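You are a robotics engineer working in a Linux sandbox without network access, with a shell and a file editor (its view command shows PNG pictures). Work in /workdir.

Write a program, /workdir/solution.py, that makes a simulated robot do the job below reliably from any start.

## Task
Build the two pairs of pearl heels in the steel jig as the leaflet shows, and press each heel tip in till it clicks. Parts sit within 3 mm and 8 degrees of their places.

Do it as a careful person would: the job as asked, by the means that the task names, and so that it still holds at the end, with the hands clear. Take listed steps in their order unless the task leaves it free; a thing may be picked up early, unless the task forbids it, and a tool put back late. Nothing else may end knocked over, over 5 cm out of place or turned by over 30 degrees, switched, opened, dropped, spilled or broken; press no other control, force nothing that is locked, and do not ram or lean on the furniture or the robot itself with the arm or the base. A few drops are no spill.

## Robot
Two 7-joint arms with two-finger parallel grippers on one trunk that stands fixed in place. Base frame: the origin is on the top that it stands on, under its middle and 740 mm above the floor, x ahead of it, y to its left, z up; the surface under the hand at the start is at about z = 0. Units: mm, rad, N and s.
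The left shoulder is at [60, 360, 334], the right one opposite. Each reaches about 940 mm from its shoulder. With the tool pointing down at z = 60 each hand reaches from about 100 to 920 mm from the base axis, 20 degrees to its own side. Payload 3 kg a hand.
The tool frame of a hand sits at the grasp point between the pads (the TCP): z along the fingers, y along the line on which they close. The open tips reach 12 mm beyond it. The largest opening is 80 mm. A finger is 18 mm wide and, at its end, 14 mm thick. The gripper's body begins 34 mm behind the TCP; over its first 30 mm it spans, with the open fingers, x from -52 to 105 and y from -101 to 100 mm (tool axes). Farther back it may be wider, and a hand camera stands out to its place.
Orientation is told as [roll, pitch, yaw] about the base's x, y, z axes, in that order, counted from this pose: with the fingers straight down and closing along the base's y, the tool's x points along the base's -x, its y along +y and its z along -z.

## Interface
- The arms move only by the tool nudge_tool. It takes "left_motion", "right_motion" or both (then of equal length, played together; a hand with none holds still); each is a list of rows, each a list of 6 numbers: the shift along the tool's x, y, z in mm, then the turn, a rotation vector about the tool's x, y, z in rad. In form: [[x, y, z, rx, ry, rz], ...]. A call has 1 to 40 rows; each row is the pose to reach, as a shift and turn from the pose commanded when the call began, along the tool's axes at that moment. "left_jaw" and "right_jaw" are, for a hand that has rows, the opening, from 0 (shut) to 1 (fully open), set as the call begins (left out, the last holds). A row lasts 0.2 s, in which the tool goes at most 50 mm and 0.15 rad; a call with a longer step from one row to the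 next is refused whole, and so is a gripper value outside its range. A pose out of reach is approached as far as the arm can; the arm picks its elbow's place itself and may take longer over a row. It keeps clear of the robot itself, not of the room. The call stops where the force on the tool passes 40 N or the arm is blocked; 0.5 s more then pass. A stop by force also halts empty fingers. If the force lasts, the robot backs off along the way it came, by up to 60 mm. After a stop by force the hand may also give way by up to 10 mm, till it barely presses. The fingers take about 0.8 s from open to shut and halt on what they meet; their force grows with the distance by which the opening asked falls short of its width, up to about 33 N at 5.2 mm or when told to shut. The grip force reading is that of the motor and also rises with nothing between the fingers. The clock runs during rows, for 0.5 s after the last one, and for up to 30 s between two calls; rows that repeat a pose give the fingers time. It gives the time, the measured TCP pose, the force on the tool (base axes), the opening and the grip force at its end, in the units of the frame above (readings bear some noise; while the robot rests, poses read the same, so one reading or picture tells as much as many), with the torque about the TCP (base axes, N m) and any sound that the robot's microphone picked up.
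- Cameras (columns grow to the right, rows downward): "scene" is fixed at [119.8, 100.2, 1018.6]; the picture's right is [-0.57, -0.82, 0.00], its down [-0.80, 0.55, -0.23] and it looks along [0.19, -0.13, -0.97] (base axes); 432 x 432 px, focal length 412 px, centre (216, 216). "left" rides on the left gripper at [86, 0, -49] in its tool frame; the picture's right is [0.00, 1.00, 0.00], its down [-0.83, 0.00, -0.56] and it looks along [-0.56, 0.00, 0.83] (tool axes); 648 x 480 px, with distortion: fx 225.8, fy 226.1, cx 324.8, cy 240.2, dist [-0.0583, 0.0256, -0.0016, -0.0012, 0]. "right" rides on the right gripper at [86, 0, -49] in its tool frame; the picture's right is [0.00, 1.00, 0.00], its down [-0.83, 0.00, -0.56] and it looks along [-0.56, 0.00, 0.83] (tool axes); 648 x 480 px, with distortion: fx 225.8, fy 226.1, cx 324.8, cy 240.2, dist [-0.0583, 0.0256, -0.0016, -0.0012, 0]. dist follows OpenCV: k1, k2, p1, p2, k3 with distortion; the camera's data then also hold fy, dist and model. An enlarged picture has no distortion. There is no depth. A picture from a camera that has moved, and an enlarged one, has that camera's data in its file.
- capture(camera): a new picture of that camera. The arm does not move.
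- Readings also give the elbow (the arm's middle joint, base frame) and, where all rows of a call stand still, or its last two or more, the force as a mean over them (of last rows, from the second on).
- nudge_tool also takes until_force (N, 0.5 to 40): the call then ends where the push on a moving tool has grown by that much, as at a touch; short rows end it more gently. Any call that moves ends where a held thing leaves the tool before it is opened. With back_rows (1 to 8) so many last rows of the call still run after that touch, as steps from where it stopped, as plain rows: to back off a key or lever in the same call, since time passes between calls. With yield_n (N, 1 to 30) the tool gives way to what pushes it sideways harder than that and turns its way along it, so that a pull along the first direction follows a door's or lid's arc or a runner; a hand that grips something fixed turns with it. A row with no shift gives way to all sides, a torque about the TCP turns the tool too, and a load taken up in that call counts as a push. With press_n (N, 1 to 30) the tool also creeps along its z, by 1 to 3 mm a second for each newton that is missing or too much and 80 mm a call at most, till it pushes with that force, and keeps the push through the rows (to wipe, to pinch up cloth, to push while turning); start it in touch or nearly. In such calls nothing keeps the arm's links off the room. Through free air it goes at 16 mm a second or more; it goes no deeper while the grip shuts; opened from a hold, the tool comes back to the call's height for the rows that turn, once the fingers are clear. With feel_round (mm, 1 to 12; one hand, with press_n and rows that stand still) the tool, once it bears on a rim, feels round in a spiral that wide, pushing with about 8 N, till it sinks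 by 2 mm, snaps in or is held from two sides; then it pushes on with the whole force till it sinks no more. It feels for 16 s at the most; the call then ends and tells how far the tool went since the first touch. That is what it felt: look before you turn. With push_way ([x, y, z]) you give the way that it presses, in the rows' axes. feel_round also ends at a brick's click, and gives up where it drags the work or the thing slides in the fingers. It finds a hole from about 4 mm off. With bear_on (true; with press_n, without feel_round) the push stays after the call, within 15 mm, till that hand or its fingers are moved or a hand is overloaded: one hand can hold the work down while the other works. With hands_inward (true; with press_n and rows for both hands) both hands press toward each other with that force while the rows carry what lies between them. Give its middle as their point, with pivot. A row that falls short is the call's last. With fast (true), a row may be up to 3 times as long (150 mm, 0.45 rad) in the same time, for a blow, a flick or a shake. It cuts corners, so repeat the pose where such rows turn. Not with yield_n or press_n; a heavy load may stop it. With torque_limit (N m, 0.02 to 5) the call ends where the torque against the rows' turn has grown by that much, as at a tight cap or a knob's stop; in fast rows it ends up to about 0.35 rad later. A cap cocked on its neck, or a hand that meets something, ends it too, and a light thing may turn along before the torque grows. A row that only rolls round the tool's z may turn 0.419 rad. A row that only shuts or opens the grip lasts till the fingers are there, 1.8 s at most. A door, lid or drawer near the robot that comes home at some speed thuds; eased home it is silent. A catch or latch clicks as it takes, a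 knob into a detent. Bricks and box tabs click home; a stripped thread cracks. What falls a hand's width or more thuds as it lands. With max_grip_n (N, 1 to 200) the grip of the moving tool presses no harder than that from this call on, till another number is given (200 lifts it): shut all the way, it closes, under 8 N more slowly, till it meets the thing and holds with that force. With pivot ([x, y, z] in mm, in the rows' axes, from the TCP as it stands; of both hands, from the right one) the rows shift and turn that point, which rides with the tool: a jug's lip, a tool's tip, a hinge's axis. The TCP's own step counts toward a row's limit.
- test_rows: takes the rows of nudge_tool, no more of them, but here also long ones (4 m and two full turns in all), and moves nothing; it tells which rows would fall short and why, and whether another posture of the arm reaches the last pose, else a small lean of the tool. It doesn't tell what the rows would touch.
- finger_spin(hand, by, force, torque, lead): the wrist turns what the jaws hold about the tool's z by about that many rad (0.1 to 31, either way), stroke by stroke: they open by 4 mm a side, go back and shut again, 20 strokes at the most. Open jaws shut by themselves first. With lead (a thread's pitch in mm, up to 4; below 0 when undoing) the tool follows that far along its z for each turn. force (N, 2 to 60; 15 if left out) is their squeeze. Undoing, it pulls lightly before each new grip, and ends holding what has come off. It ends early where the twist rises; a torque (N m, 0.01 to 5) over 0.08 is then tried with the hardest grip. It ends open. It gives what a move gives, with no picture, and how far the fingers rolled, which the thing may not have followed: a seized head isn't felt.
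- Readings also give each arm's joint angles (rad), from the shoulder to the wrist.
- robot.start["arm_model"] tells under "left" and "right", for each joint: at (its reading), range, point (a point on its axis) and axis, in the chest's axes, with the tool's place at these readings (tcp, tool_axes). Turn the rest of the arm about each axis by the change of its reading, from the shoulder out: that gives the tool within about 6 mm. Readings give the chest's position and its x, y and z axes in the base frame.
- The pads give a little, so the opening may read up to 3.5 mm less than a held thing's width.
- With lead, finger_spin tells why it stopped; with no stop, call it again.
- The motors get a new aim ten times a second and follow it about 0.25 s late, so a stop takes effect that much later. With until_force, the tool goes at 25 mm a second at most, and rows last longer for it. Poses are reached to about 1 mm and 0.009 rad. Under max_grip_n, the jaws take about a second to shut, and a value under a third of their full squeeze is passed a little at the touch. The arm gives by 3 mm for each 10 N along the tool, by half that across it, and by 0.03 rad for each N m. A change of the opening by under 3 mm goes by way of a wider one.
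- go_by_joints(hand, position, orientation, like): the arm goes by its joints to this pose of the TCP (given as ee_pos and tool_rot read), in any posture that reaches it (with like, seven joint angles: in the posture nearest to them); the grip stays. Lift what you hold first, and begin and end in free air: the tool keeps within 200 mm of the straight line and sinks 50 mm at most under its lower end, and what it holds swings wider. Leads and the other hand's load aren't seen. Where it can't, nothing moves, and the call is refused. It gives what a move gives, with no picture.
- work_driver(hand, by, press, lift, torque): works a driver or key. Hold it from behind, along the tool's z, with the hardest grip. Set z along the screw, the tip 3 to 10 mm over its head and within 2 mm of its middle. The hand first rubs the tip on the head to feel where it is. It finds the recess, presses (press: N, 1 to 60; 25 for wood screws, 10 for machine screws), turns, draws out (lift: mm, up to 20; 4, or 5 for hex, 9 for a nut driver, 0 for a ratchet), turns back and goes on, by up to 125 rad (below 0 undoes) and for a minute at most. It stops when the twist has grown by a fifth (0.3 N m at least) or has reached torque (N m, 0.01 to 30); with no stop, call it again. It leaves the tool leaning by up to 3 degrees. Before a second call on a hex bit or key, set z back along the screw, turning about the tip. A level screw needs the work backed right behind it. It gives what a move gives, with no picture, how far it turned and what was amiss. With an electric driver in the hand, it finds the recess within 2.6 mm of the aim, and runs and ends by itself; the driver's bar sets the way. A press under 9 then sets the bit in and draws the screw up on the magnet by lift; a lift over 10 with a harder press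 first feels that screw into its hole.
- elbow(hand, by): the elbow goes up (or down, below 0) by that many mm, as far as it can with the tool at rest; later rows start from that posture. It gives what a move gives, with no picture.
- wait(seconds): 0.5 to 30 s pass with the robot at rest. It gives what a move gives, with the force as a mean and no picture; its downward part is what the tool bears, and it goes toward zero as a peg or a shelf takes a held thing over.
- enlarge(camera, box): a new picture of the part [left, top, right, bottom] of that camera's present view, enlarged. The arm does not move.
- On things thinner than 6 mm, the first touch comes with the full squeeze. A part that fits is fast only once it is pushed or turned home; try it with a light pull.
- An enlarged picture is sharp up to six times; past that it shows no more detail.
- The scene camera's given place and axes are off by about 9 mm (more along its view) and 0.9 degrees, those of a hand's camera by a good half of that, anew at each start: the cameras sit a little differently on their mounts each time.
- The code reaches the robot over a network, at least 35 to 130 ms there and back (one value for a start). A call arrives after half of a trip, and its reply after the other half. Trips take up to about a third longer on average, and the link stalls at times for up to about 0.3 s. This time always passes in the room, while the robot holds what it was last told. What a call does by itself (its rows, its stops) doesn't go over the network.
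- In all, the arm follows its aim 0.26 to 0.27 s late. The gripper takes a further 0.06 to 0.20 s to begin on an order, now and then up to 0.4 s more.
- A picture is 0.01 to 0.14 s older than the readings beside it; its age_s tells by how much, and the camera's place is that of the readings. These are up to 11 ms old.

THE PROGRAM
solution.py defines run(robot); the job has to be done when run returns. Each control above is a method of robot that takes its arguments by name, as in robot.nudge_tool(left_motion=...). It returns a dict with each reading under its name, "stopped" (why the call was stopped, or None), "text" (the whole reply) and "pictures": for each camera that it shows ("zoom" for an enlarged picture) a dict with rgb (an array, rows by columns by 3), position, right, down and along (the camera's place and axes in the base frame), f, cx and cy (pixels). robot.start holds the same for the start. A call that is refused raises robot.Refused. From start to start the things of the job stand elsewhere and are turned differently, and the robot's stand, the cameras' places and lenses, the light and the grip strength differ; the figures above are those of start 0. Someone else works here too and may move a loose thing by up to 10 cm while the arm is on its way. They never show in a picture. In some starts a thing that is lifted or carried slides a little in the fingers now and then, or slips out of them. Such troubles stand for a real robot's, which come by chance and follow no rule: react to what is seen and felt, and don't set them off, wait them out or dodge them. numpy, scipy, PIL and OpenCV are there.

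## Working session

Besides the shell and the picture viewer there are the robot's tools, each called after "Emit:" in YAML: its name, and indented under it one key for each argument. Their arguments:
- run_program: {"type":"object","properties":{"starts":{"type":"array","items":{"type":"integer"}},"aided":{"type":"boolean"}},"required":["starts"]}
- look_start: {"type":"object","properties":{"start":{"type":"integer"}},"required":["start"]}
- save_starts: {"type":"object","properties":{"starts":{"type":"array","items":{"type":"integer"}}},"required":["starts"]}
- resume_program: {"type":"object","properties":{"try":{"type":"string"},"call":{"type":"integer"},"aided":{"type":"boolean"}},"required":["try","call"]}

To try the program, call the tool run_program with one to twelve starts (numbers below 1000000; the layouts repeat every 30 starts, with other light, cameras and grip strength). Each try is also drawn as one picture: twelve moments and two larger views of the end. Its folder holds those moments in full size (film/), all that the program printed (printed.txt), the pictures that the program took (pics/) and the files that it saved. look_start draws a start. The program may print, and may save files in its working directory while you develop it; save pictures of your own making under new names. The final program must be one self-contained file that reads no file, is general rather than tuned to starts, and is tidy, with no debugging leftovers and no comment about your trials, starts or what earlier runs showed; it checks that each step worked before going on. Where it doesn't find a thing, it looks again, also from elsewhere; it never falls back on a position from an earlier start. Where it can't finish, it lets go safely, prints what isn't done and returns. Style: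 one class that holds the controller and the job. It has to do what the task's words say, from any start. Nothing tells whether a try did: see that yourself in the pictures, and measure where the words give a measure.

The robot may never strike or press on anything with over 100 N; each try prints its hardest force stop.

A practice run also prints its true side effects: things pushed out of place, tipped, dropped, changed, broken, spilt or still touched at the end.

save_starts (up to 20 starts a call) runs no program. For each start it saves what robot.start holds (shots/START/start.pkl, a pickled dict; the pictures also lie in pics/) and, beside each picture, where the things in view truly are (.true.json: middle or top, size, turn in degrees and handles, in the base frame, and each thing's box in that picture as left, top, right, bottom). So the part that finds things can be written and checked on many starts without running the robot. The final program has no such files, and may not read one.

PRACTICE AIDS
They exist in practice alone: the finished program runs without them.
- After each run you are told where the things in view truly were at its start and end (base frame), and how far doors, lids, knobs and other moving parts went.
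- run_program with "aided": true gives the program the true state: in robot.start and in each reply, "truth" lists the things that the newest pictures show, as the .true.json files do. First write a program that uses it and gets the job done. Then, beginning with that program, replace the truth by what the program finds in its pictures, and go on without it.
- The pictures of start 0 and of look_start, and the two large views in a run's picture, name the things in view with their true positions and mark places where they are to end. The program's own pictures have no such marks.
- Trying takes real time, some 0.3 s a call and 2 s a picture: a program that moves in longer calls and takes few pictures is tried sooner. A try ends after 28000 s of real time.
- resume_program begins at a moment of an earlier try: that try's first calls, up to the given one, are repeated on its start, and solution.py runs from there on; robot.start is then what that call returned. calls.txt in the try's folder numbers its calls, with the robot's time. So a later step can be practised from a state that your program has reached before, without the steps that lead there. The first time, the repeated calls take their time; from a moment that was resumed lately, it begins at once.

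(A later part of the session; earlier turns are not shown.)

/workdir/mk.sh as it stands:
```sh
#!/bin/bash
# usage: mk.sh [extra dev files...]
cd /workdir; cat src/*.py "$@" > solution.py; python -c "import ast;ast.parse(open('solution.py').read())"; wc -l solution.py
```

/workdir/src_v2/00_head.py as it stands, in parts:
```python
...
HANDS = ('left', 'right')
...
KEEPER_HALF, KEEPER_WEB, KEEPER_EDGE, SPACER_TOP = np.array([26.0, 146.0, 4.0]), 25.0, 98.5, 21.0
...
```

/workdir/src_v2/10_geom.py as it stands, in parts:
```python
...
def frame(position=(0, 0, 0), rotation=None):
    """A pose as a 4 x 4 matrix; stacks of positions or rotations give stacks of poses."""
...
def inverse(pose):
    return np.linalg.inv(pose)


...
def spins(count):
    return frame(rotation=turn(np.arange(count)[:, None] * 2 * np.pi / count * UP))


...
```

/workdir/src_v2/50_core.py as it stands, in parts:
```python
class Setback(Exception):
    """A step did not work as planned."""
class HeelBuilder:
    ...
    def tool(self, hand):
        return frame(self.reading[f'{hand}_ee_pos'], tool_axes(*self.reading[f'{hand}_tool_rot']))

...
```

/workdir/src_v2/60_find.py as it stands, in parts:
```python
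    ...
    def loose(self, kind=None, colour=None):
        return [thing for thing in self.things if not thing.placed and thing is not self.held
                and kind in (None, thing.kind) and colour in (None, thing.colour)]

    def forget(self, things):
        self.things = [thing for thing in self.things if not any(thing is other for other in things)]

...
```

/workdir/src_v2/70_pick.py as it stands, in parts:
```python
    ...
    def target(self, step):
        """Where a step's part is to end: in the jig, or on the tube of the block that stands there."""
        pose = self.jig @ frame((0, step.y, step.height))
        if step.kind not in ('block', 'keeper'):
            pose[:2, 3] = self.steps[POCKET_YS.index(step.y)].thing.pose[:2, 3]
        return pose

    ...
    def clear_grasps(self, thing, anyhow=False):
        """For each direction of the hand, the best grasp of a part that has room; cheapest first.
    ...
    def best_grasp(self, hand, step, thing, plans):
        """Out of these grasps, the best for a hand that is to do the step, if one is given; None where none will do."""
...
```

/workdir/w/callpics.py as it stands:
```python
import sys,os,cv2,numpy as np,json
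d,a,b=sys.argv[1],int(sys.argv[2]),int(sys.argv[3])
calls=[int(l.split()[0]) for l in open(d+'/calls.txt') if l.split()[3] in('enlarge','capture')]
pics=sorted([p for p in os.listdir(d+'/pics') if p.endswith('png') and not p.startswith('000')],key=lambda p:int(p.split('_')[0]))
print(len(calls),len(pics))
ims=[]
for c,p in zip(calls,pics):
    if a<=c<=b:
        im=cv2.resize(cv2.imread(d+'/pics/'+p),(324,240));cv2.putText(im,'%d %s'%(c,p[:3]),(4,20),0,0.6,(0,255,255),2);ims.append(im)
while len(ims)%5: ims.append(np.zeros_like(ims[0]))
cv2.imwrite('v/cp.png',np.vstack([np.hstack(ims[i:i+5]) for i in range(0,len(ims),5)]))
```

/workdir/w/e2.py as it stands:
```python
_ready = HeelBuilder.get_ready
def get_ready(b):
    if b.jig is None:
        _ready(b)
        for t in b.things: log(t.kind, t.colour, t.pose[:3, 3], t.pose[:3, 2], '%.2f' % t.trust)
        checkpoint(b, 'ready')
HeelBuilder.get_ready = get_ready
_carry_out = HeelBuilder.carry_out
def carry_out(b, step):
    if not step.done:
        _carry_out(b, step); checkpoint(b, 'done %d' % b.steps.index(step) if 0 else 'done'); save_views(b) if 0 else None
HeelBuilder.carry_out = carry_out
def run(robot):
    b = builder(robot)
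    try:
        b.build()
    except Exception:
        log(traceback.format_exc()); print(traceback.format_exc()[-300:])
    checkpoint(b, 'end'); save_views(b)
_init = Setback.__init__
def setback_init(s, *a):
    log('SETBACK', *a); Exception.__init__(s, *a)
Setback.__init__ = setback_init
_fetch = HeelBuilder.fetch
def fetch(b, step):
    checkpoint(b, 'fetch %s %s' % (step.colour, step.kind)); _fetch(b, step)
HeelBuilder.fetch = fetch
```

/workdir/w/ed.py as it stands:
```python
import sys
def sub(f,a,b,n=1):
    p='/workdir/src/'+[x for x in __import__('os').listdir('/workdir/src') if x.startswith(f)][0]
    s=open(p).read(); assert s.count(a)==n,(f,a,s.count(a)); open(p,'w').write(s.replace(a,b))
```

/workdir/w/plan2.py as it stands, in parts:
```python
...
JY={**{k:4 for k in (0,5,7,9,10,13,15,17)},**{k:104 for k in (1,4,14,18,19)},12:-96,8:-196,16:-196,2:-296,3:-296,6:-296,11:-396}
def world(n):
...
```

```bash
cd /workdir; cat src/45_grips.py; cat start0/pics/000_scene.true.json 2>/dev/null | head -60; ls start0 start0/pics shots/0 shots/0/pics
```

```text
# ---------------------------------------------------------------- grips and places

def width_of(kind):
    return SHAPES[kind].width if kind in SHAPES else 2 * KEEPER_HALF[0]


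def radius_of(kind):
    return max(radius for _, radius in SHAPES[kind].outer)


def grips(kind, many):
    """Ways to hold a part with the pads parallel to its axis: its poses in the tool's frame, their leans and costs."""
    shape = SHAPES[kind]
    leans, xs = np.radians(np.arange(-180, 180, 5 if many else 15)), [-6, -3, 0, 3, 6] + [-7.5, 7.5] * many
    lean, x, z = (one.ravel() for one in np.meshgrid(leans, xs, (0, 3, 6, 8, 9.5, 10.5)))
    axes = turn(lean[:, None] * (0, 1, 0)) @ TOOL_DOWN
    poses = frame(np.c_[x, 0 * x, z] - np.mean(shape.grip) * axes[:, :, 2], axes)
    line = carry(poses, np.linspace(*shape.grip, 21)[:, None] * UP)
    covered = ((abs(line[..., 0]) < 8.5) & (line[..., 2] > -7) & (line[..., 2] < 11.8)).mean(1)
    lowest = carry(inverse(poses), np.array([(-9.0, 0, 12), (9, 0, 12)]))[..., 2].min(1)
    good = (covered > 0.55) & (lowest > shape.floor - 0.01)
    costs = 3 * (1 - covered) + 1.2 * abs(lean) + 3 * (abs(lean + 0.1) > shape.righting) + 0.06 * abs(x) + 0.03 * z
    costs += hides_lean(CAMERA_PLACE, kind, poses)
    return poses[good], lean[good], costs[good]


def grasps(kind, pose, columns):
    """Tool poses from which a resting part can be taken, cheapest first: tool, cost, lean and spin about the part.

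    columns: the balls of the arms' feet. Near them few grasps have room, so more are tried.
    """
    poses, leans, costs = grips(kind, bool(np.linalg.norm(columns[:, :2] - pose[:2, 3], axis=1).min() < 180))
    level = spun_toward(pose, np.cross(UP, pose[:3, 2]) + (0, 1e-3, 0))
    tools = (level @ spins(24)[:, None] @ inverse(poses)).reshape(-1, 4, 4)
    spin, index = np.divmod(np.arange(len(tools)), len(poses))
    tilt, bank = angle_between(tools[:, :3, 2], -UP), abs(tools[:, 2, 1])
    gaps = hull_gaps(tools, columns)
    costs = costs[index] + 0.5 * tilt + 1.2 * tilt ** 2 + 2 * bank + 0.15 * np.maximum(20 - gaps, 0)
    if kind == 'block':
        costs += 0.6 * np.maximum(tools[:, :3, 0] @ pose[:3, 0], 0)
    return [Record(tool=tools[k], cost=costs[k], lean=leans[index[k]], spin=spin[k])
            for k in np.argsort(costs) if tilt[k] < 1.1 and bank[k] < 0.45 and gaps[k] > LEAST_GAP]


def keeper_grasps(thing, jig):
    """Grasps across the keeper, with the hand leaning away from the leaflet."""
    level = thing.pose @ spins(2)[int(thing.pose[:3, 0] @ jig[:3, 0] < 0)]
    plans = []
    for lean in (0.0, 0.06, 0.09, 0.12, 0.15):
        for opening in (58, 62, 66):
            for y in (0, -58, 58):
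                for spin, yaw in enumerate((np.pi / 2, -np.pi / 2)):
                    axes = turn((0, -lean, 0)) @ tool_axes(yaw=yaw)
                    height = max(lean * 20 - 5.5, MAT_TOP + 2 + lean * 80 - level[2, 3])
                    far_tip = np.array([KEEPER_HALF[0] + 3, y, height])
                    tool = level @ frame(far_tip - axes @ (0, np.sign(axes[0, 1]) * opening / 2, 12), axes)
                    plans.append(Record(tool=tool, opening=opening, lean=lean, spin=(spin, y, opening),
                                        cost=2 * lean + abs(y) / 58 + (opening - 58) / 12))
    return plans


def fingertip_poses(point):
    """Poses of the open hand in which the lowest edge of one finger rests on a point."""
    yaw, pitch, side = (one.ravel() for one in np.meshgrid(
        np.arange(36) * np.pi / 18, (1.0, 0.9, 0.8, 0.65, 0.4, 0, -0.3, -0.45), (1, -1)))
    axes = Rotation.from_euler('yz', np.c_[pitch, yaw]).as_matrix() @ TOOL_DOWN
    edge = np.c_[-9 * np.sign(pitch), side * (WIDE_OPEN / 2 + 5), np.full(len(yaw), 12)]
    return frame(point - np.einsum('nij,nj->ni', axes, edge), axes)


def way_up(tools):
    """The steepest way out along the pads."""
    return unit(UP - tools[..., :3, 1] * tools[..., 2:3, 1])


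def lowest_point(kind):
    return SHAPES[kind].bottom if kind in SHAPES else -KEEPER_HALF[2]


def placings(kind, target, grip):
    """Tool poses that bring a held thing to a target."""
    return target @ spins({'block': 1, 'keeper': 2}.get(kind, 24)) @ inverse(grip)


def resting_tools(kind, grip):
    """Tool poses that set a held part down over the origin, upright if the hand can lean so far, or else lying."""
    pitches = np.radians(np.arange(-60, 67, 2))
    tools = frame(rotation=turn(pitches[:, None] * (0, 1, 0)) @ TOOL_DOWN)
    parts = tools @ grip
    hand, fingers = ((carry(tools, balls[:, :3])[..., 2] - balls[:, 3]).min(1)
                     for balls in (HAND_BALLS, finger_balls(0)))
    heights = np.maximum(resting_height(kind, parts[:, :3, 2]) - parts[:, 2, 3], 1 - fingers)
    rises = abs(parts[:, 2, 2]) if kind in ('ring', 'pearl') else parts[:, 2, 2]
    stands = rises > {'block': 0.72, 'tip': 0.999}.get(kind, 0)
    costs = np.where(stands, np.arccos(np.clip(rises, 0, 1)), 1.5 + abs(rises + 0.3 * (kind == 'block')))
    k = np.argmin(costs + 0.2 * abs(pitches) + np.maximum(6 - hand - heights, 0))
    return spins(12) @ shifted(tools[k], UP * heights[k] - middle_of(kind, parts[k]) * (1, 1, 0))


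def leaflet_steps():
    """The places of the parts, in the leaflet's order. entry: how far over its place a part first meets its seat."""
    def place(kind, colour, y, bottom, entry):
        return Record(kind=kind, colour=colour, y=y, height=bottom - lowest_point(kind), entry=entry,
                      thing=None, done=False, vain_searches=0)

    shoulder, mouth = POCKET_FLOOR + SHOULDER, POCKET_FLOOR + TUBE_TOP
    heels = list(zip(POCKET_YS, ('pink', 'pink', 'silver', 'silver')))
    steps = [place('block', colour, y, POCKET_FLOOR, POCKET_RIM - POCKET_FLOOR) for y, colour in heels]
    steps.append(place('keeper', 'blue', 0, POST_SHOULDER, POST_TOP - POST_SHOULDER))
    stacks = {'pink': (('ring', 'gold', 0), ('pearl', 'white', 7.5)),
              'silver': (('pearl', 'grey', 0), ('ring', 'silver', 26))}
    for layer in (0, 1):
        for y, heel in heels:
            kind, colour, rise = stacks[heel][layer]
            steps.append(place(kind, colour, y, shoulder + rise, mouth - shoulder - rise))
    return steps + [place('tip', 'black', y, mouth - PIN_LENGTH, PIN_LENGTH) for y in POCKET_YS]
shots/0:
pics
start.pkl

shots/0/pics:
000_left.json
000_left.png
000_left.true.json
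000_right.json
000_right.png
000_right.true.json
000_scene.json
000_scene.png
000_scene.true.json

start0:
pics

start0/pics:
000_left.json
000_left.png
000_right.json
000_right.png
000_scene.json
000_scene.png
```

View /workdir/runs/033_start26/film.png

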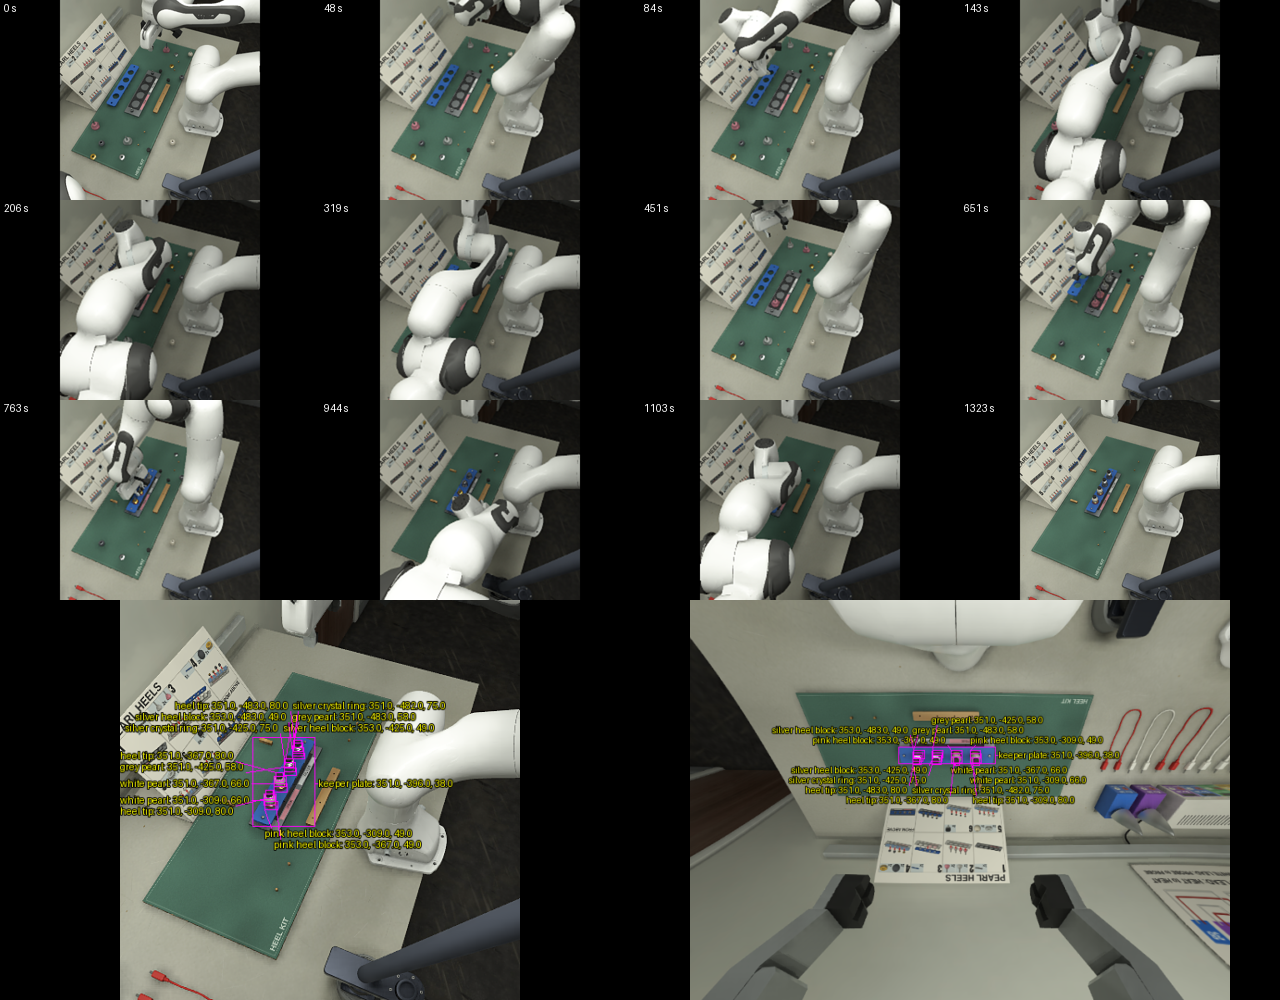

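```bash
cd /workdir; cat > w/ends.py <<'E'
import sys,glob,os,cv2,json,numpy as np
ims=[]
for d in sys.argv[1:]:
    f=sorted(glob.glob(d+'/film/*.png'))[-1]
    im=cv2.imread(f)
    hsv=cv2.cvtColor(im,cv2.COLOR_BGR2HSV)
    m=((hsv[...,0]>100)&(hsv[...,0]<118)&(hsv[...,1]>130)&(hsv[...,2]>90)).astype(np.uint8)
    g=((hsv[...,0]>60)&(hsv[...,0]<90)&(hsv[...,1]>50)).astype(np.uint8)
    n,l,s,c=cv2.connectedComponentsWithStats(cv2.morphologyEx(g,cv2.MORPH_OPEN,np.ones((3,3))));k=1+s[1:,4].argmax()
    hull=np.zeros_like(g);cv2.fillConvexPoly(hull,cv2.convexHull(np.argwhere(l==k)[:,::-1]),1)
    ys,xs=np.nonzero(m&hull);cx,cy=int((xs.min()+xs.max())/2),int((ys.min()+ys.max())/2)
    h=im.shape[0]*70//432
    c=cv2.getRectSubPix(im,(2*h,2*h),(cx,cy));c=cv2.resize(c,(400,400),interpolation=cv2.INTER_CUBIC)
    cv2.putText(c,os.path.basename(d),(4,20),0,0.6,(0,255,255),2);ims.append(c)
while len(ims)%4: ims.append(np.zeros_like(ims[0]))
cv2.imwrite('v/ends.png',np.vstack([np.hstack(ims[i:i+4]) for i in range(0,len(ims),4)]))
E
python w/ends.py runs/032_start2? runs/033_start2?; cat w/plan2.py
```

```text
import sys,os,glob,pickle,json,time
exec(''.join(open(f).read() for f in sorted(glob.glob('/workdir/%s/*.py'%sys.argv[1]))))
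KIND={'heel block':'block','crystal ring':'ring','pearl':'pearl','heel tip':'tip','keeper plate':'keeper','heel leaflet':'leaflet'}
def kind_of(name): return [v for k,v in KIND.items() if k in name][:1] and [v for k,v in KIND.items() if k in name][0] or name
def truth_things(n):
    T={}
    for c in ('scene','left','right'):
        for x in json.load(open(f'shots/{n}/pics/000_{c}.true.json'))['things']: T[(x['name'],tuple(x['centre']))]=x
    return list(T.values())
JY={**{k:4 for k in (0,5,7,9,10,13,15,17)},**{k:104 for k in (1,4,14,18,19)},12:-96,8:-196,16:-196,2:-296,3:-296,6:-296,11:-396}
def world(n):
    st=pickle.load(open(f'shots/{n}/start.pkl','rb')); b=HeelBuilder(Record(start=st,Refused=KeyError)); b.jig=frame((351,JY[n],0)); rng=np.random.default_rng(n)
    for x in truth_things(n):
        k=kind_of(x['name'])
        if k not in SHAPES: continue
        t=np.radians(x['tilt']); c=np.array(x['centre'],float)
        way=np.array([-1.,0,0]) if abs(c[0]-181)<30 and x['tilt']<50 else np.array([1.,0,0]) if abs(c[0]-521)<25 and x['tilt']<50 else turn(UP*rng.uniform(0,6.3))[:,0]
        ax=way*np.sin(t)+UP*np.cos(t); R=swing(UP,ax)@turn(UP*np.radians(x['yaw']+90))
        o=c-ax*(SHAPES[k].top+SHAPES[k].bottom)/2
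        if not x['tilt']: o[2]=ground_height([mat_solid(b.jig)],o[None])[0]-SHAPES[k].bottom
        b.things.append(Record(kind=k,colour=x['name'].split()[0] if k!='tip' else 'black',pose=frame(o,R),placed=False,trust=1,tries=0))
    b.things.append(Record(kind='keeper',colour='blue',pose=b.jig@frame((115,0,25)),placed=False,trust=1,tries=0))
    b.hand='left' if JY[n]>0 else 'right'
    b.mat={h:0 for h in HANDS}
    return b
if __name__=='__main__':
  for n in map(int,sys.argv[2:]):
    b=world(n); out=[]; t0=time.time()
    for step in b.steps:
        if step.kind=='keeper': th=b.loose('keeper')[0]
        else:
            L=b.loose(step.kind,step.colour)
            if not L: out.append('-'); step.thing=Record(pose=b.target(step)); continue
            plan=b.choose_grasp(L,step); tag=''
            if plan is None: plan=b.choose_grasp(L,None); tag='SHIFT'
            if plan is None:
                d=min((b.best_drag(h,t) for h in HANDS for t in L),key=lambda p:p.cost); th=getattr(d,'thing',L[0]); out.append('DRAG%.1f%s'%(d.cost,th.pose[:2,3].round()))
            else:
                th=plan.thing; b.hand=plan.hand; b.reading[plan.hand+'_joint angles']=plan.joints
                out.append('%s%s%s%.1f%s'%(tag,step.kind[0],plan.hand[0].upper(),plan.cost,th.pose[:2,3].round() if plan.cost>5 else ''))
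        step.thing=th; th.pose=b.target(step); th.placed=True
    print(n,' '.join(out),'%.0fs'%(time.time()-t0),flush=True)
```

View /workdir/v/ends.png

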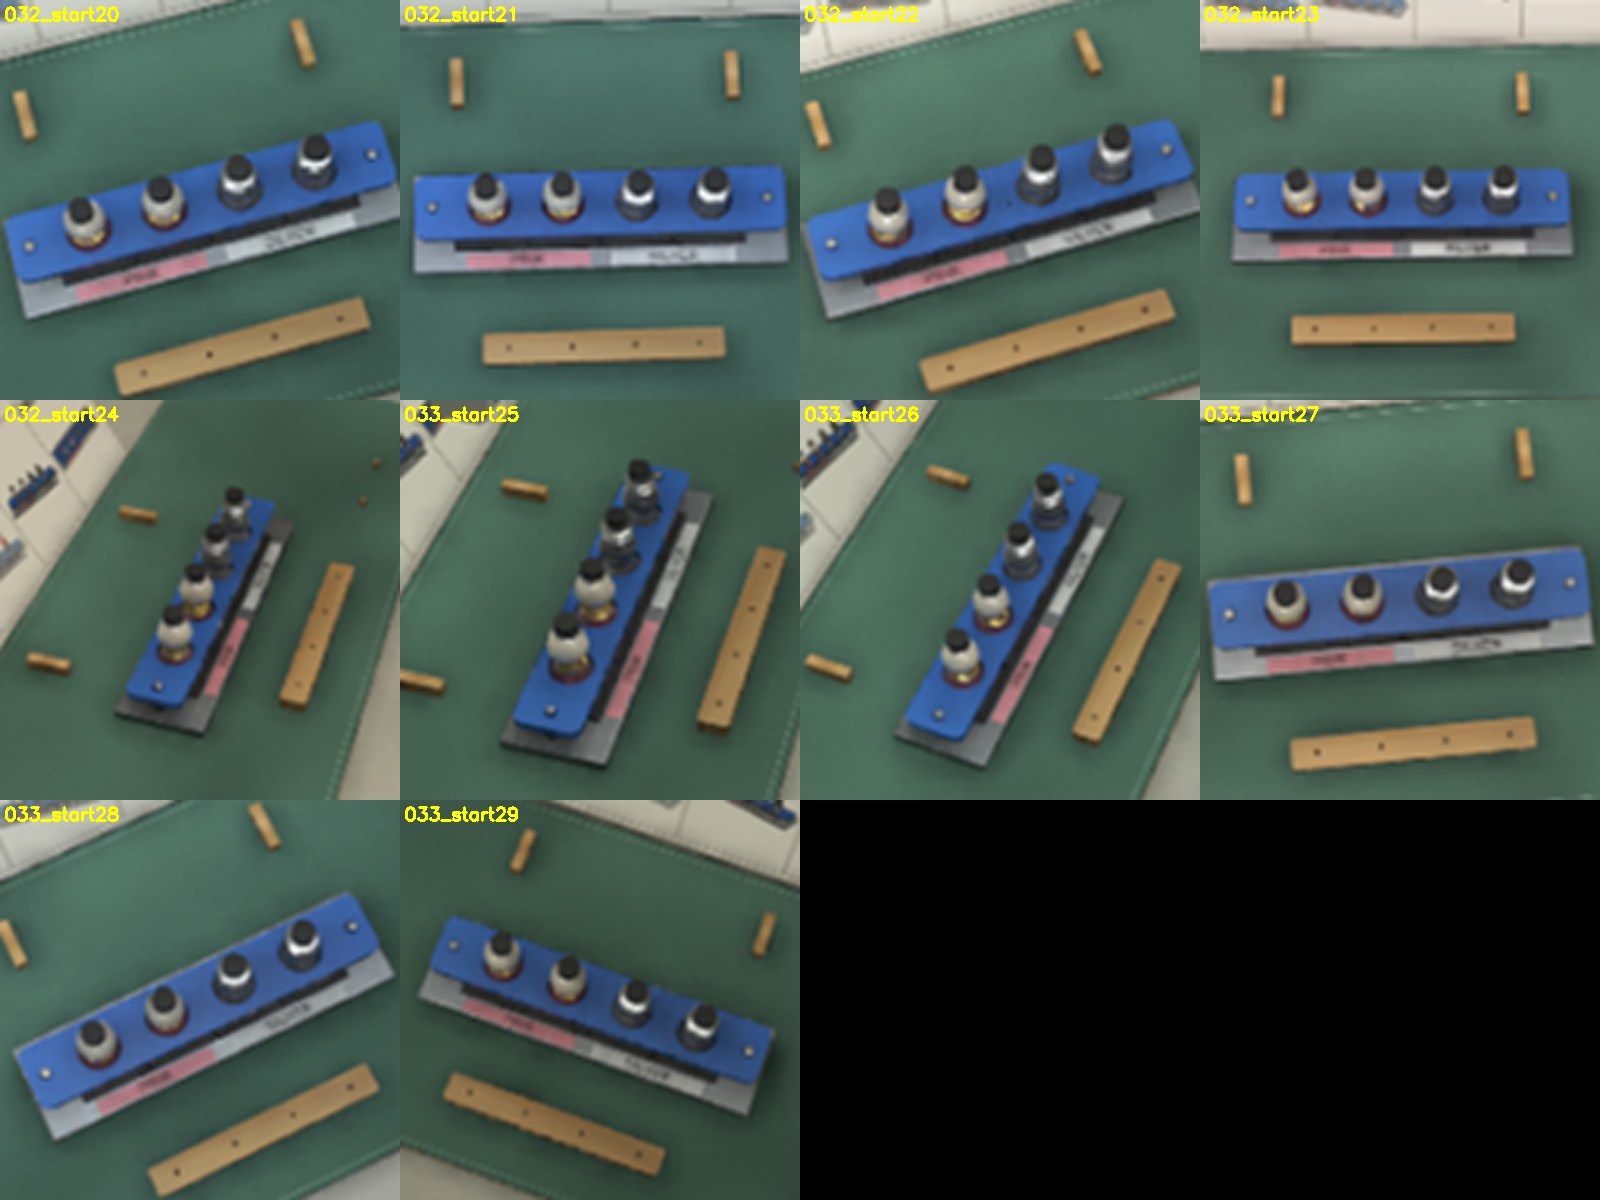

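```bash
cd /workdir; cat > w/seq.py <<'E'
import sys
L=[l.split() for l in open(sys.argv[1]+'/calls.txt')]
s=''
for l in L:
    c={'nudge_tool':'n','go_by_joints':'G','enlarge':'e','test_rows':'t','capture':'c'}.get(l[3],'?')
    if int(l[0])%100==1: s+='\n%4s %6s '%(l[0],l[1])
    s+=c
print(s)
E
python w/seq.py runs/033_start26; grep -n "def locate_keeper" -A32 src/30_detect.py; grep -n "def fit_keeper" -A16 src/30_detect.py
```

```text
   1    2.1 nnGGeGeGGeGGGeGeGeGeGeGeGeGeeeeeeeGeeeGeeeeGeeeeGeeGeeeGeeeeGeeeeeeeeGeeeeeeGeGeGeGeGeGeGeGeGeGeGeee
 101  125.5 GeeeeeeGGGeGeeeGGeeeGeeGeGeeeeGGeeeeeeGeGGeGeGGeGGeGeGeGeGeeeGeeeeeeGGGeeeeeGeeeeeeeeGeGeeGeGeeeeGee
 201  252.7 eeeGeeeeeeGeeeeeeGeeeGeeeeeeGGGeeeeeeGeeeeeGeeeeGGeeeeeeGeeeGGeeeeeeGteeeetntnennnnnnGtetntneennnnnn
 301  364.7 nnennGeeeGeeeeGGeeGeGeGeeeeeGeeeeeeGeGeGeGeGeeeGeeeeeeGGGeeeeeGeeeGeeeeeGeeeeeGeeGeeGteeeeetntnennnn
 401  482.1 nntntetntneennnnnnnennGGteeeeeeeeeeGeGtnennnnnnGtetntneennnnnnnennGteeeeeeGtnennnnnnGtetntneennnnnnn
 501  609.2 ennGeeGnennnnnnnnneGtnennnnnnGGtetntnennnnnnnnnnnennGGGteeeeetntnennnnnnGtetntneennnnnnnnennGGGteeee
 601  734.7 tntnennnnnnGtetntneennnnnnnnennGteeeetntnennnnnnGtetntneennnnnnnnennGteeeeetntnennnnnnGtetntneennnnn
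 701  845.4 nnnennGteetntnennnnnnGtetntneennnnnnnnennGeeeeeGGeeGeGeeeeGeeeeeGeeGGGteeeGtnennnnnnGGtetntneennnnnn
 801  960.0 nnennGteeeeetntnennnnnnGtetntneennnnnnnnennGGGGteeeeeeeetntnennnnnnGtetntneennnnnnnnennGGGteeGtnennn
 901 1071.4 nnnGtetntneennnnnnnnnnnnennGnnnnnnnnGteenGGGteeeeeeeeeeeeeetntnennnnnnGtetntneennnnnnnnenntnnnnnnnnn
1001 1200.0 GteeeeeGtnennnnnnGtetntneennnnnnnnennGeGeGnnnnnnnnGteeeeetntnennnnnnGtetntneennnnnnnnennGnnnnnnnnG
278:def locate_keeper(view, jig):
279-    """The keeper, fitted to the largest blue patch in front of the leaflet, or None."""
280-    corner, pixel = jig[:2, 3] - (200, 400), 2.0
281-    image, valid = top_view(view, corner, (385, 800), pixel, 27)
282-    blue = (valid & (colour_features(image)[..., 2] > 0.35)).astype(np.uint8)
283-    blue = cv2.morphologyEx(blue, cv2.MORPH_OPEN, np.ones((2, 2)))
284-    _, labels, stats, _ = cv2.connectedComponentsWithStats(blue)
285-    areas = stats[1:, cv2.CC_STAT_AREA] * pixel ** 2
286-    if not len(areas) or areas.max() < 4000:
287-        return None
288-    cells = np.argwhere(labels == 1 + areas.argmax()) * pixel + corner
289-    along = np.linalg.eigh(np.cov(cells.T))[1][:, 1]
290-    axes = turn(UP * (np.arctan2(*(along * np.sign(along @ jig[:2, 1]))[::-1]) - np.pi / 2))
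291-    local = cells @ axes[:2, :2]
292-    rough = frame(axes @ np.r_[(local.min(0) + local.max(0)) / 2, 25], axes)
293-    sight = unit(view.pose[:3, 3] - rough[:3, 3])
294-    starts = [shifted(rough, sight * rise + axes[:, 1] * y) for rise in (-12, 0, 12) for y in (-4, 0, 4)]
295-    return fit_keeper(view, starts, rough, (5, 3, 2, 1.2, 0.8), 2.5)
269:def fit_keeper(view, starts, rough, reaches, doubt):
270-    """The lying keeper in a picture, or None. It is taken to be level unless a lean fits `doubt` times better."""
271-    flat = frame(rough[:3, 3], swing(rough[:3, 2], UP) @ rough[:3, :3])
272-    level, leaning = (best_fit([view], 'keeper', starts, held_near(near, 10, lean), reaches)
273-                      for near, lean in ((flat, 0.001), (rough, 0.1)))
274-    found = level if doubt * level.merit > leaning.merit else leaning
275-    return found if found.share > 0.3 else None
276-
277-
278-def locate_keeper(view, jig):
279-    """The keeper, fitted to the largest blue patch in front of the leaflet, or None."""
280-    corner, pixel = jig[:2, 3] - (200, 400), 2.0
281-    image, valid = top_view(view, corner, (385, 800), pixel, 27)
282-    blue = (valid & (colour_features(image)[..., 2] > 0.35)).astype(np.uint8)
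283-    blue = cv2.morphologyEx(blue, cv2.MORPH_OPEN, np.ones((2, 2)))
284-    _, labels, stats, _ = cv2.connectedComponentsWithStats(blue)
285-    areas = stats[1:, cv2.CC_STAT_AREA] * pixel ** 2
```

Emit:
save_starts:
  starts: [20,21,22,23,24,25,26,27,28,29]

```text
shots/20: start.pkl, pics/000_scene.true.json, pics/000_right.true.json, pics/000_left.true.json
shots/21: start.pkl, pics/000_scene.true.json, pics/000_right.true.json, pics/000_left.true.json
shots/22: start.pkl, pics/000_scene.true.json, pics/000_right.true.json, pics/000_left.true.json
shots/23: start.pkl, pics/000_scene.true.json, pics/000_right.true.json, pics/000_left.true.json
shots/24: start.pkl, pics/000_scene.true.json, pics/000_right.true.json, pics/000_left.true.json
shots/25: start.pkl, pics/000_scene.true.json, pics/000_right.true.json, pics/000_left.true.json
shots/26: start.pkl, pics/000_scene.true.json, pics/000_right.true.json, pics/000_left.true.json
shots/27: start.pkl, pics/000_scene.true.json, pics/000_right.true.json, pics/000_left.true.json
shots/28: start.pkl, pics/000_scene.true.json, pics/000_right.true.json, pics/000_left.true.json
shots/29: start.pkl, pics/000_scene.true.json, pics/000_right.true.json, pics/000_left.true.json
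```

```bash
cd /workdir; python w/callpics.py runs/033_start26 24 68; grep -n "keeper" src/*.py | grep -nE "spins|placings"
```

```text
440 440
15:src/45_grips.py:84:    return target @ spins({'block': 1, 'keeper': 2}.get(kind, 24)) @ inverse(grip)
30:src/70_pick.py:168:            tools = placings('keeper', self.jig @ frame((KEEPER_EDGE + 2, 0, SPACER_TOP + KEEPER_HALF[2])), thing.grip)
41:src/70_pick.py:264:        tools = keeper.pose @ frame(UP * height) @ spins(2) @ frame(rotation=TOOL_DOWN)
```

View /workdir/v/cp.png

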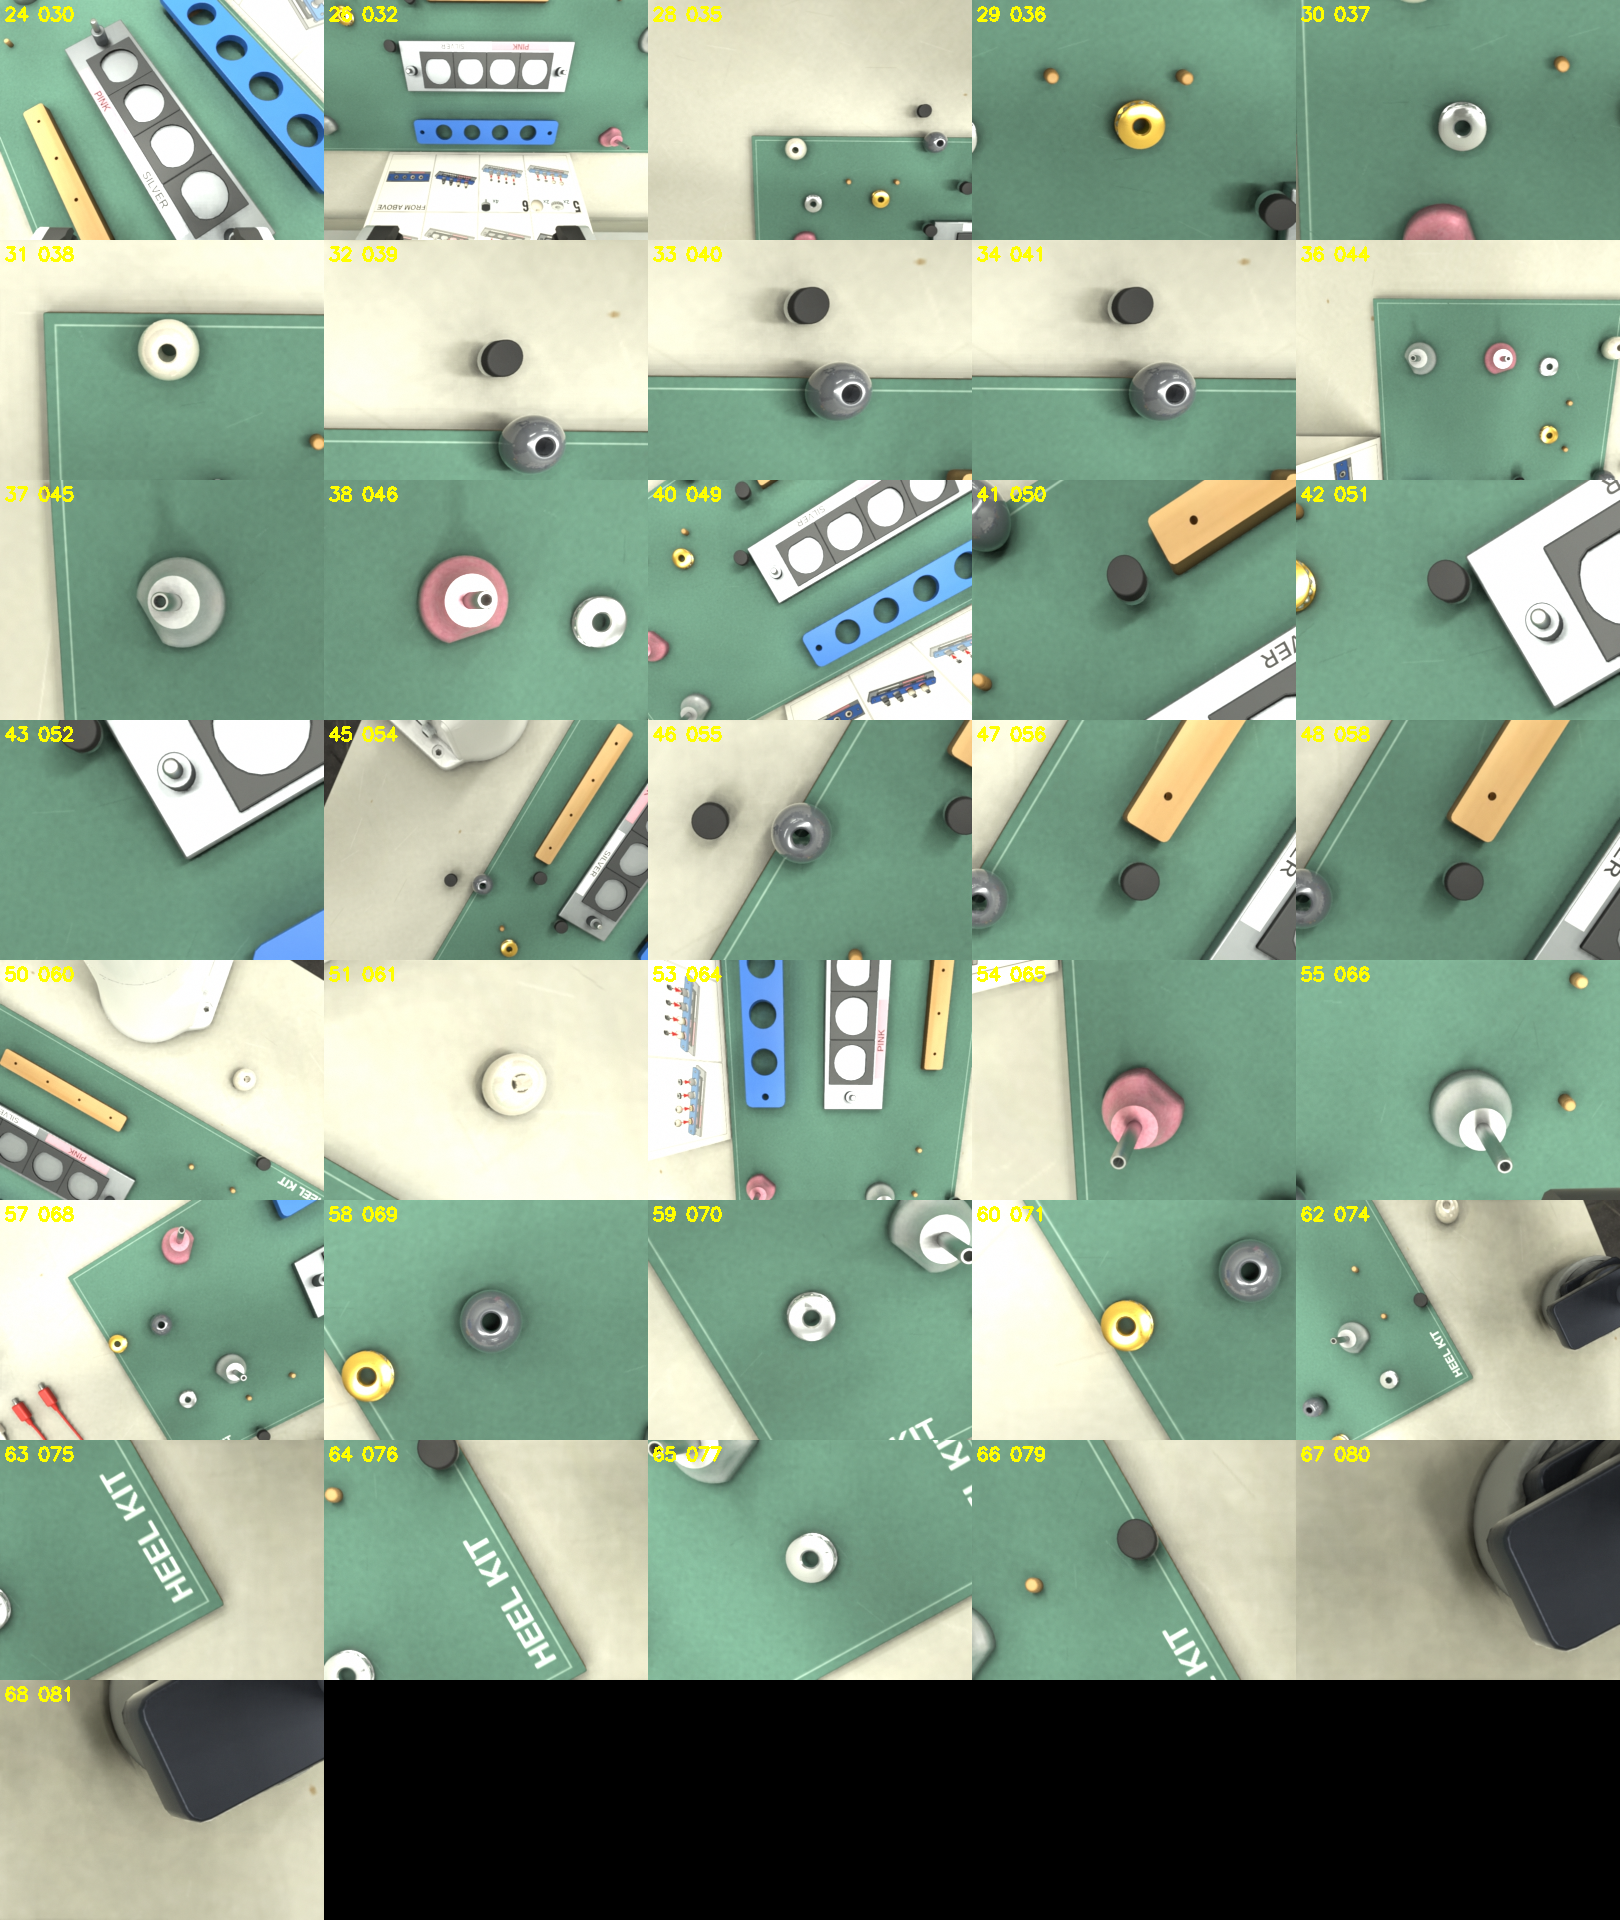

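```bash
cd /workdir; cat > w/kplan.py <<'E'
import sys
sys.argv=['x','src']
exec(open('/workdir/w/plan2.py').read().split("if __name__")[0])
JY.update({20:4,21:4,22:-96,23:4,24:4,25:4,26:-396,27:-96,28:4,29:-46})
_pl=placings
for n in (1,0,29,12,8,2,11,26):
    b=world(n); step=b.steps[4]
    for s in b.steps[:4]:
        s.thing=Record(kind='block',colour='pink',pose=b.target(s),placed=True,trust=1); b.things.append(s.thing)
    k=b.loose('keeper')[0]; k.pose=b.jig@frame((KEEPER_EDGE,0,25))
    out=[]
    for hand in HANDS:
        for name,sl in (('same',slice(0,1)),('flip',slice(1,2))):
            placings=lambda kind,t,g:_pl(kind,t,g)[sl]
            p=b.best_grasp(hand,step,k,b.clear_grasps(k))
            out.append('%s %s %s'%(hand,name,'%.2f'%p.cost if p else None))
    print(n,JY[n],out,flush=True)
E
python w/kplan.py
```

```text
1 104 ['left same 4.17', 'left flip 5.34', 'right same 3.71', 'right flip 4.38']
0 4 ['left same 3.76', 'left flip 5.19', 'right same 3.74', 'right flip 5.20']
29 -46 ['left same 3.78', 'left flip 5.26', 'right same 3.81', 'right flip 5.21']
12 -96 ['left same 3.71', 'left flip 4.74', 'right same 4.13', 'right flip 5.36']
8 -196 ['left same 3.70', 'left flip 4.18', 'right same 5.35', 'right flip 5.58']
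2 -296 ['left same 3.76', 'left flip 4.14', 'right same 5.95', 'right flip 5.68']
11 -396 ['left same 4.98', 'left flip None', 'right same 6.91', 'right flip 5.89']
26 -396 ['left same 5.02', 'left flip None', 'right same 6.15', 'right flip 5.82']
```

```bash
cd /workdir; cat > w/p.py <<'E'
from ed import sub
sub('45', """    return target @ spins({'block': 1, 'keeper': 2}.get(kind, 24)) @ inverse(grip)""",
"""    return target @ spins(1 if kind in ('block', 'keeper') else 24) @ inverse(grip)""")
sub('80', """                return max(placings(step.kind, target, thing.grip), key=lambda tool: tool[:3, 1] @ plan.tool[:3, 1])
""", """                return target @ inverse(thing.grip)
""")
sub('70', """        if not np.isfinite(plan.cost):
            raise Setback(f'there is no way to take""", """        if not np.isfinite(plan.cost):
            self.forget(things)
            raise Setback(f'there is no way to take""")
E
cd w && python p.py; cd ..; diff -r src src_v2; ./mk.sh w/spy.py w/e2.py
```

```text
diff -r src/45_grips.py src_v2/45_grips.py
84c84
<     return target @ spins(1 if kind in ('block', 'keeper') else 24) @ inverse(grip)
---
>     return target @ spins({'block': 1, 'keeper': 2}.get(kind, 24)) @ inverse(grip)
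diff -r src/70_pick.py src_v2/70_pick.py
228d227
<             self.forget(things)
diff -r src/80_place.py src_v2/80_place.py
77c77
<                 return target @ inverse(thing.grip)
---
>                 return max(placings(step.kind, target, thing.grip), key=lambda tool: tool[:3, 1] @ plan.tool[:3, 1])
2327 solution.py
```

Emit:
run_program:
  starts: [26,23]

```text
start 26: the program ran to its end; ended at 975 s after 815 calls; force stops 0; side effects: none; picture: runs/035_start26/film.png
truly, at the start (base frame, mm): keeper plate middle [466.0, -396.0, 25.0], turned -90.0 degrees; pink heel block middle [481.0, -123.0, 39.0], turned -43.0 degrees; gold crystal ring middle [272.0, -628.0, 13.0], turned -68.0 degrees; white pearl middle [103.0, -187.0, 13.0], turned 116.0 degrees; pink heel block middle [349.0, -739.0, 39.0], turned -161.0 degrees; gold crystal ring middle [410.0, 11.0, 13.0], turned 171.0 degrees; white pearl middle [198.0, -752.0, 22.0], turned 117.0 degrees; silver heel block middle [456.0, -738.0, 39.0], turned 119.0 degrees; silver crystal ring middle [289.0, -36.0, 13.0], turned -120.0 degrees; grey pearl middle [187.0, -561.0, 22.0], turned 98.0 degrees; silver heel block middle [300.0, -114.0, 39.0], turned -158.0 degrees; silver crystal ring middle [280.0, -727.0, 13.0], turned -76.0 degrees; grey pearl middle [403.0, -56.0, 22.0], turned 159.0 degrees; heel tip middle [189.0, -107.0, 21.0], turned 60.0 degrees; heel tip middle [314.0, -557.0, 21.0], turned -170.0 degrees; heel tip middle [250.0, -513.0, 21.0], turned -4.0 degrees
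truly, at the end (base frame, mm): keeper plate middle [352.0, -396.0, 38.0], turned -90.0 degrees; pink heel block middle [354.0, -309.0, 49.0], turned -90.0 degrees; white pearl middle [351.0, -367.0, 66.0], turned 130.0 degrees; pink heel block middle [353.0, -367.0, 49.0], turned -91.0 degrees; gold crystal ring middle [351.0, -309.0, 49.0], turned 139.0 degrees; white pearl middle [351.0, -309.0, 66.0], turned 141.0 degrees; silver heel block middle [353.0, -483.0, 49.0], turned -90.0 degrees; silver crystal ring middle [351.0, -426.0, 75.0], turned 14.0 degrees; grey pearl middle [351.0, -484.0, 58.0], turned 99.0 degrees; silver heel block middle [354.0, -425.0, 49.0], turned -85.0 degrees; silver crystal ring middle [351.0, -483.0, 75.0], turned -61.0 degrees; grey pearl middle [351.0, -425.0, 58.0], turned 145.0 degrees; heel tip middle [351.0, -309.0, 80.0], turned 79.0 degrees; heel tip middle [351.0, -367.0, 80.0], turned -80.0 degrees; heel tip middle [351.0, -483.0, 80.0], turned 44.0 degrees; heel tip middle [351.0, -425.0, 80.0], turned 67.0 degrees
Setback: the gold ring has moved.
Both pairs of heels are built, and all four tips are pressed home.

start 23: the program ran to its end; ended at 1084 s after 973 calls; force stops 0; side effects: none; picture: runs/035_start23/film.png
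truly, at the start (base frame, mm): keeper plate middle [466.0, 4.0, 25.0], turned -90.0 degrees; pink heel block middle [166.0, 273.0, 36.0], turned -67.0 degrees; gold crystal ring middle [479.0, -269.0, 13.0], turned -45.0 degrees; white pearl middle [127.0, -13.0, 13.0], turned -88.0 degrees; pink heel block middle [281.0, -354.0, 39.0], turned -170.0 degrees; gold crystal ring middle [341.0, 416.0, 13.0], turned 65.0 degrees; white pearl middle [183.0, -128.0, 22.0], turned 140.0 degrees; silver heel block middle [182.0, -257.0, 39.0], turned 114.0 degrees; silver crystal ring middle [198.0, -22.0, 13.0], turned 51.0 degrees; grey pearl middle [358.0, -357.0, 22.0], turned -140.0 degrees; silver heel block middle [396.0, 265.0, 39.0], turned 104.0 degrees; silver crystal ring middle [445.0, -192.0, 13.0], turned 129.0 degrees; grey pearl middle [258.0, 392.0, 22.0], turned -32.0 degrees; heel tip middle [168.0, 65.0, 12.0], turned 59.0 degrees; heel tip middle [151.0, 172.0, 12.0], turned -60.0 degrees; heel tip middle [305.0, -259.0, 21.0], turned -67.0 degrees
truly, at the end (base frame, mm): keeper plate middle [351.0, 4.0, 38.0], turned -90.0 degrees; pink heel block middle [354.0, 33.0, 49.0], turned -88.0 degrees; gold crystal ring middle [351.0, 91.0, 49.0], turned -50.0 degrees; white pearl middle [352.0, 91.0, 66.0], turned -176.0 degrees; pink heel block middle [353.0, 91.0, 49.0], turned -88.0 degrees; gold crystal ring middle [351.0, 33.0, 49.0], turned 42.0 degrees; white pearl middle [352.0, 34.0, 66.0], turned 172.0 degrees; silver heel block middle [354.0, -83.0, 49.0], turned -90.0 degrees; silver crystal ring middle [351.0, -83.0, 75.0], turned 74.0 degrees; grey pearl middle [352.0, -83.0, 58.0], turned -92.0 degrees; silver heel block middle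 [354.0, -25.0, 49.0], turned -89.0 degrees; silver crystal ring middle [352.0, -25.0, 75.0], turned 118.0 degrees; grey pearl middle [351.0, -25.0, 58.0], turned 26.0 degrees; heel tip middle [352.0, 33.0, 80.0], turned 48.0 degrees; heel tip middle [351.0, -83.0, 80.0], turned 32.0 degrees; heel tip middle [351.0, 91.0, 80.0], turned -11.0 degrees
Setback: the left hand does not get there that way.
Setback: there is no way to take the white pearl.
Both pairs of heels are built, and all four tips are pressed home.
```

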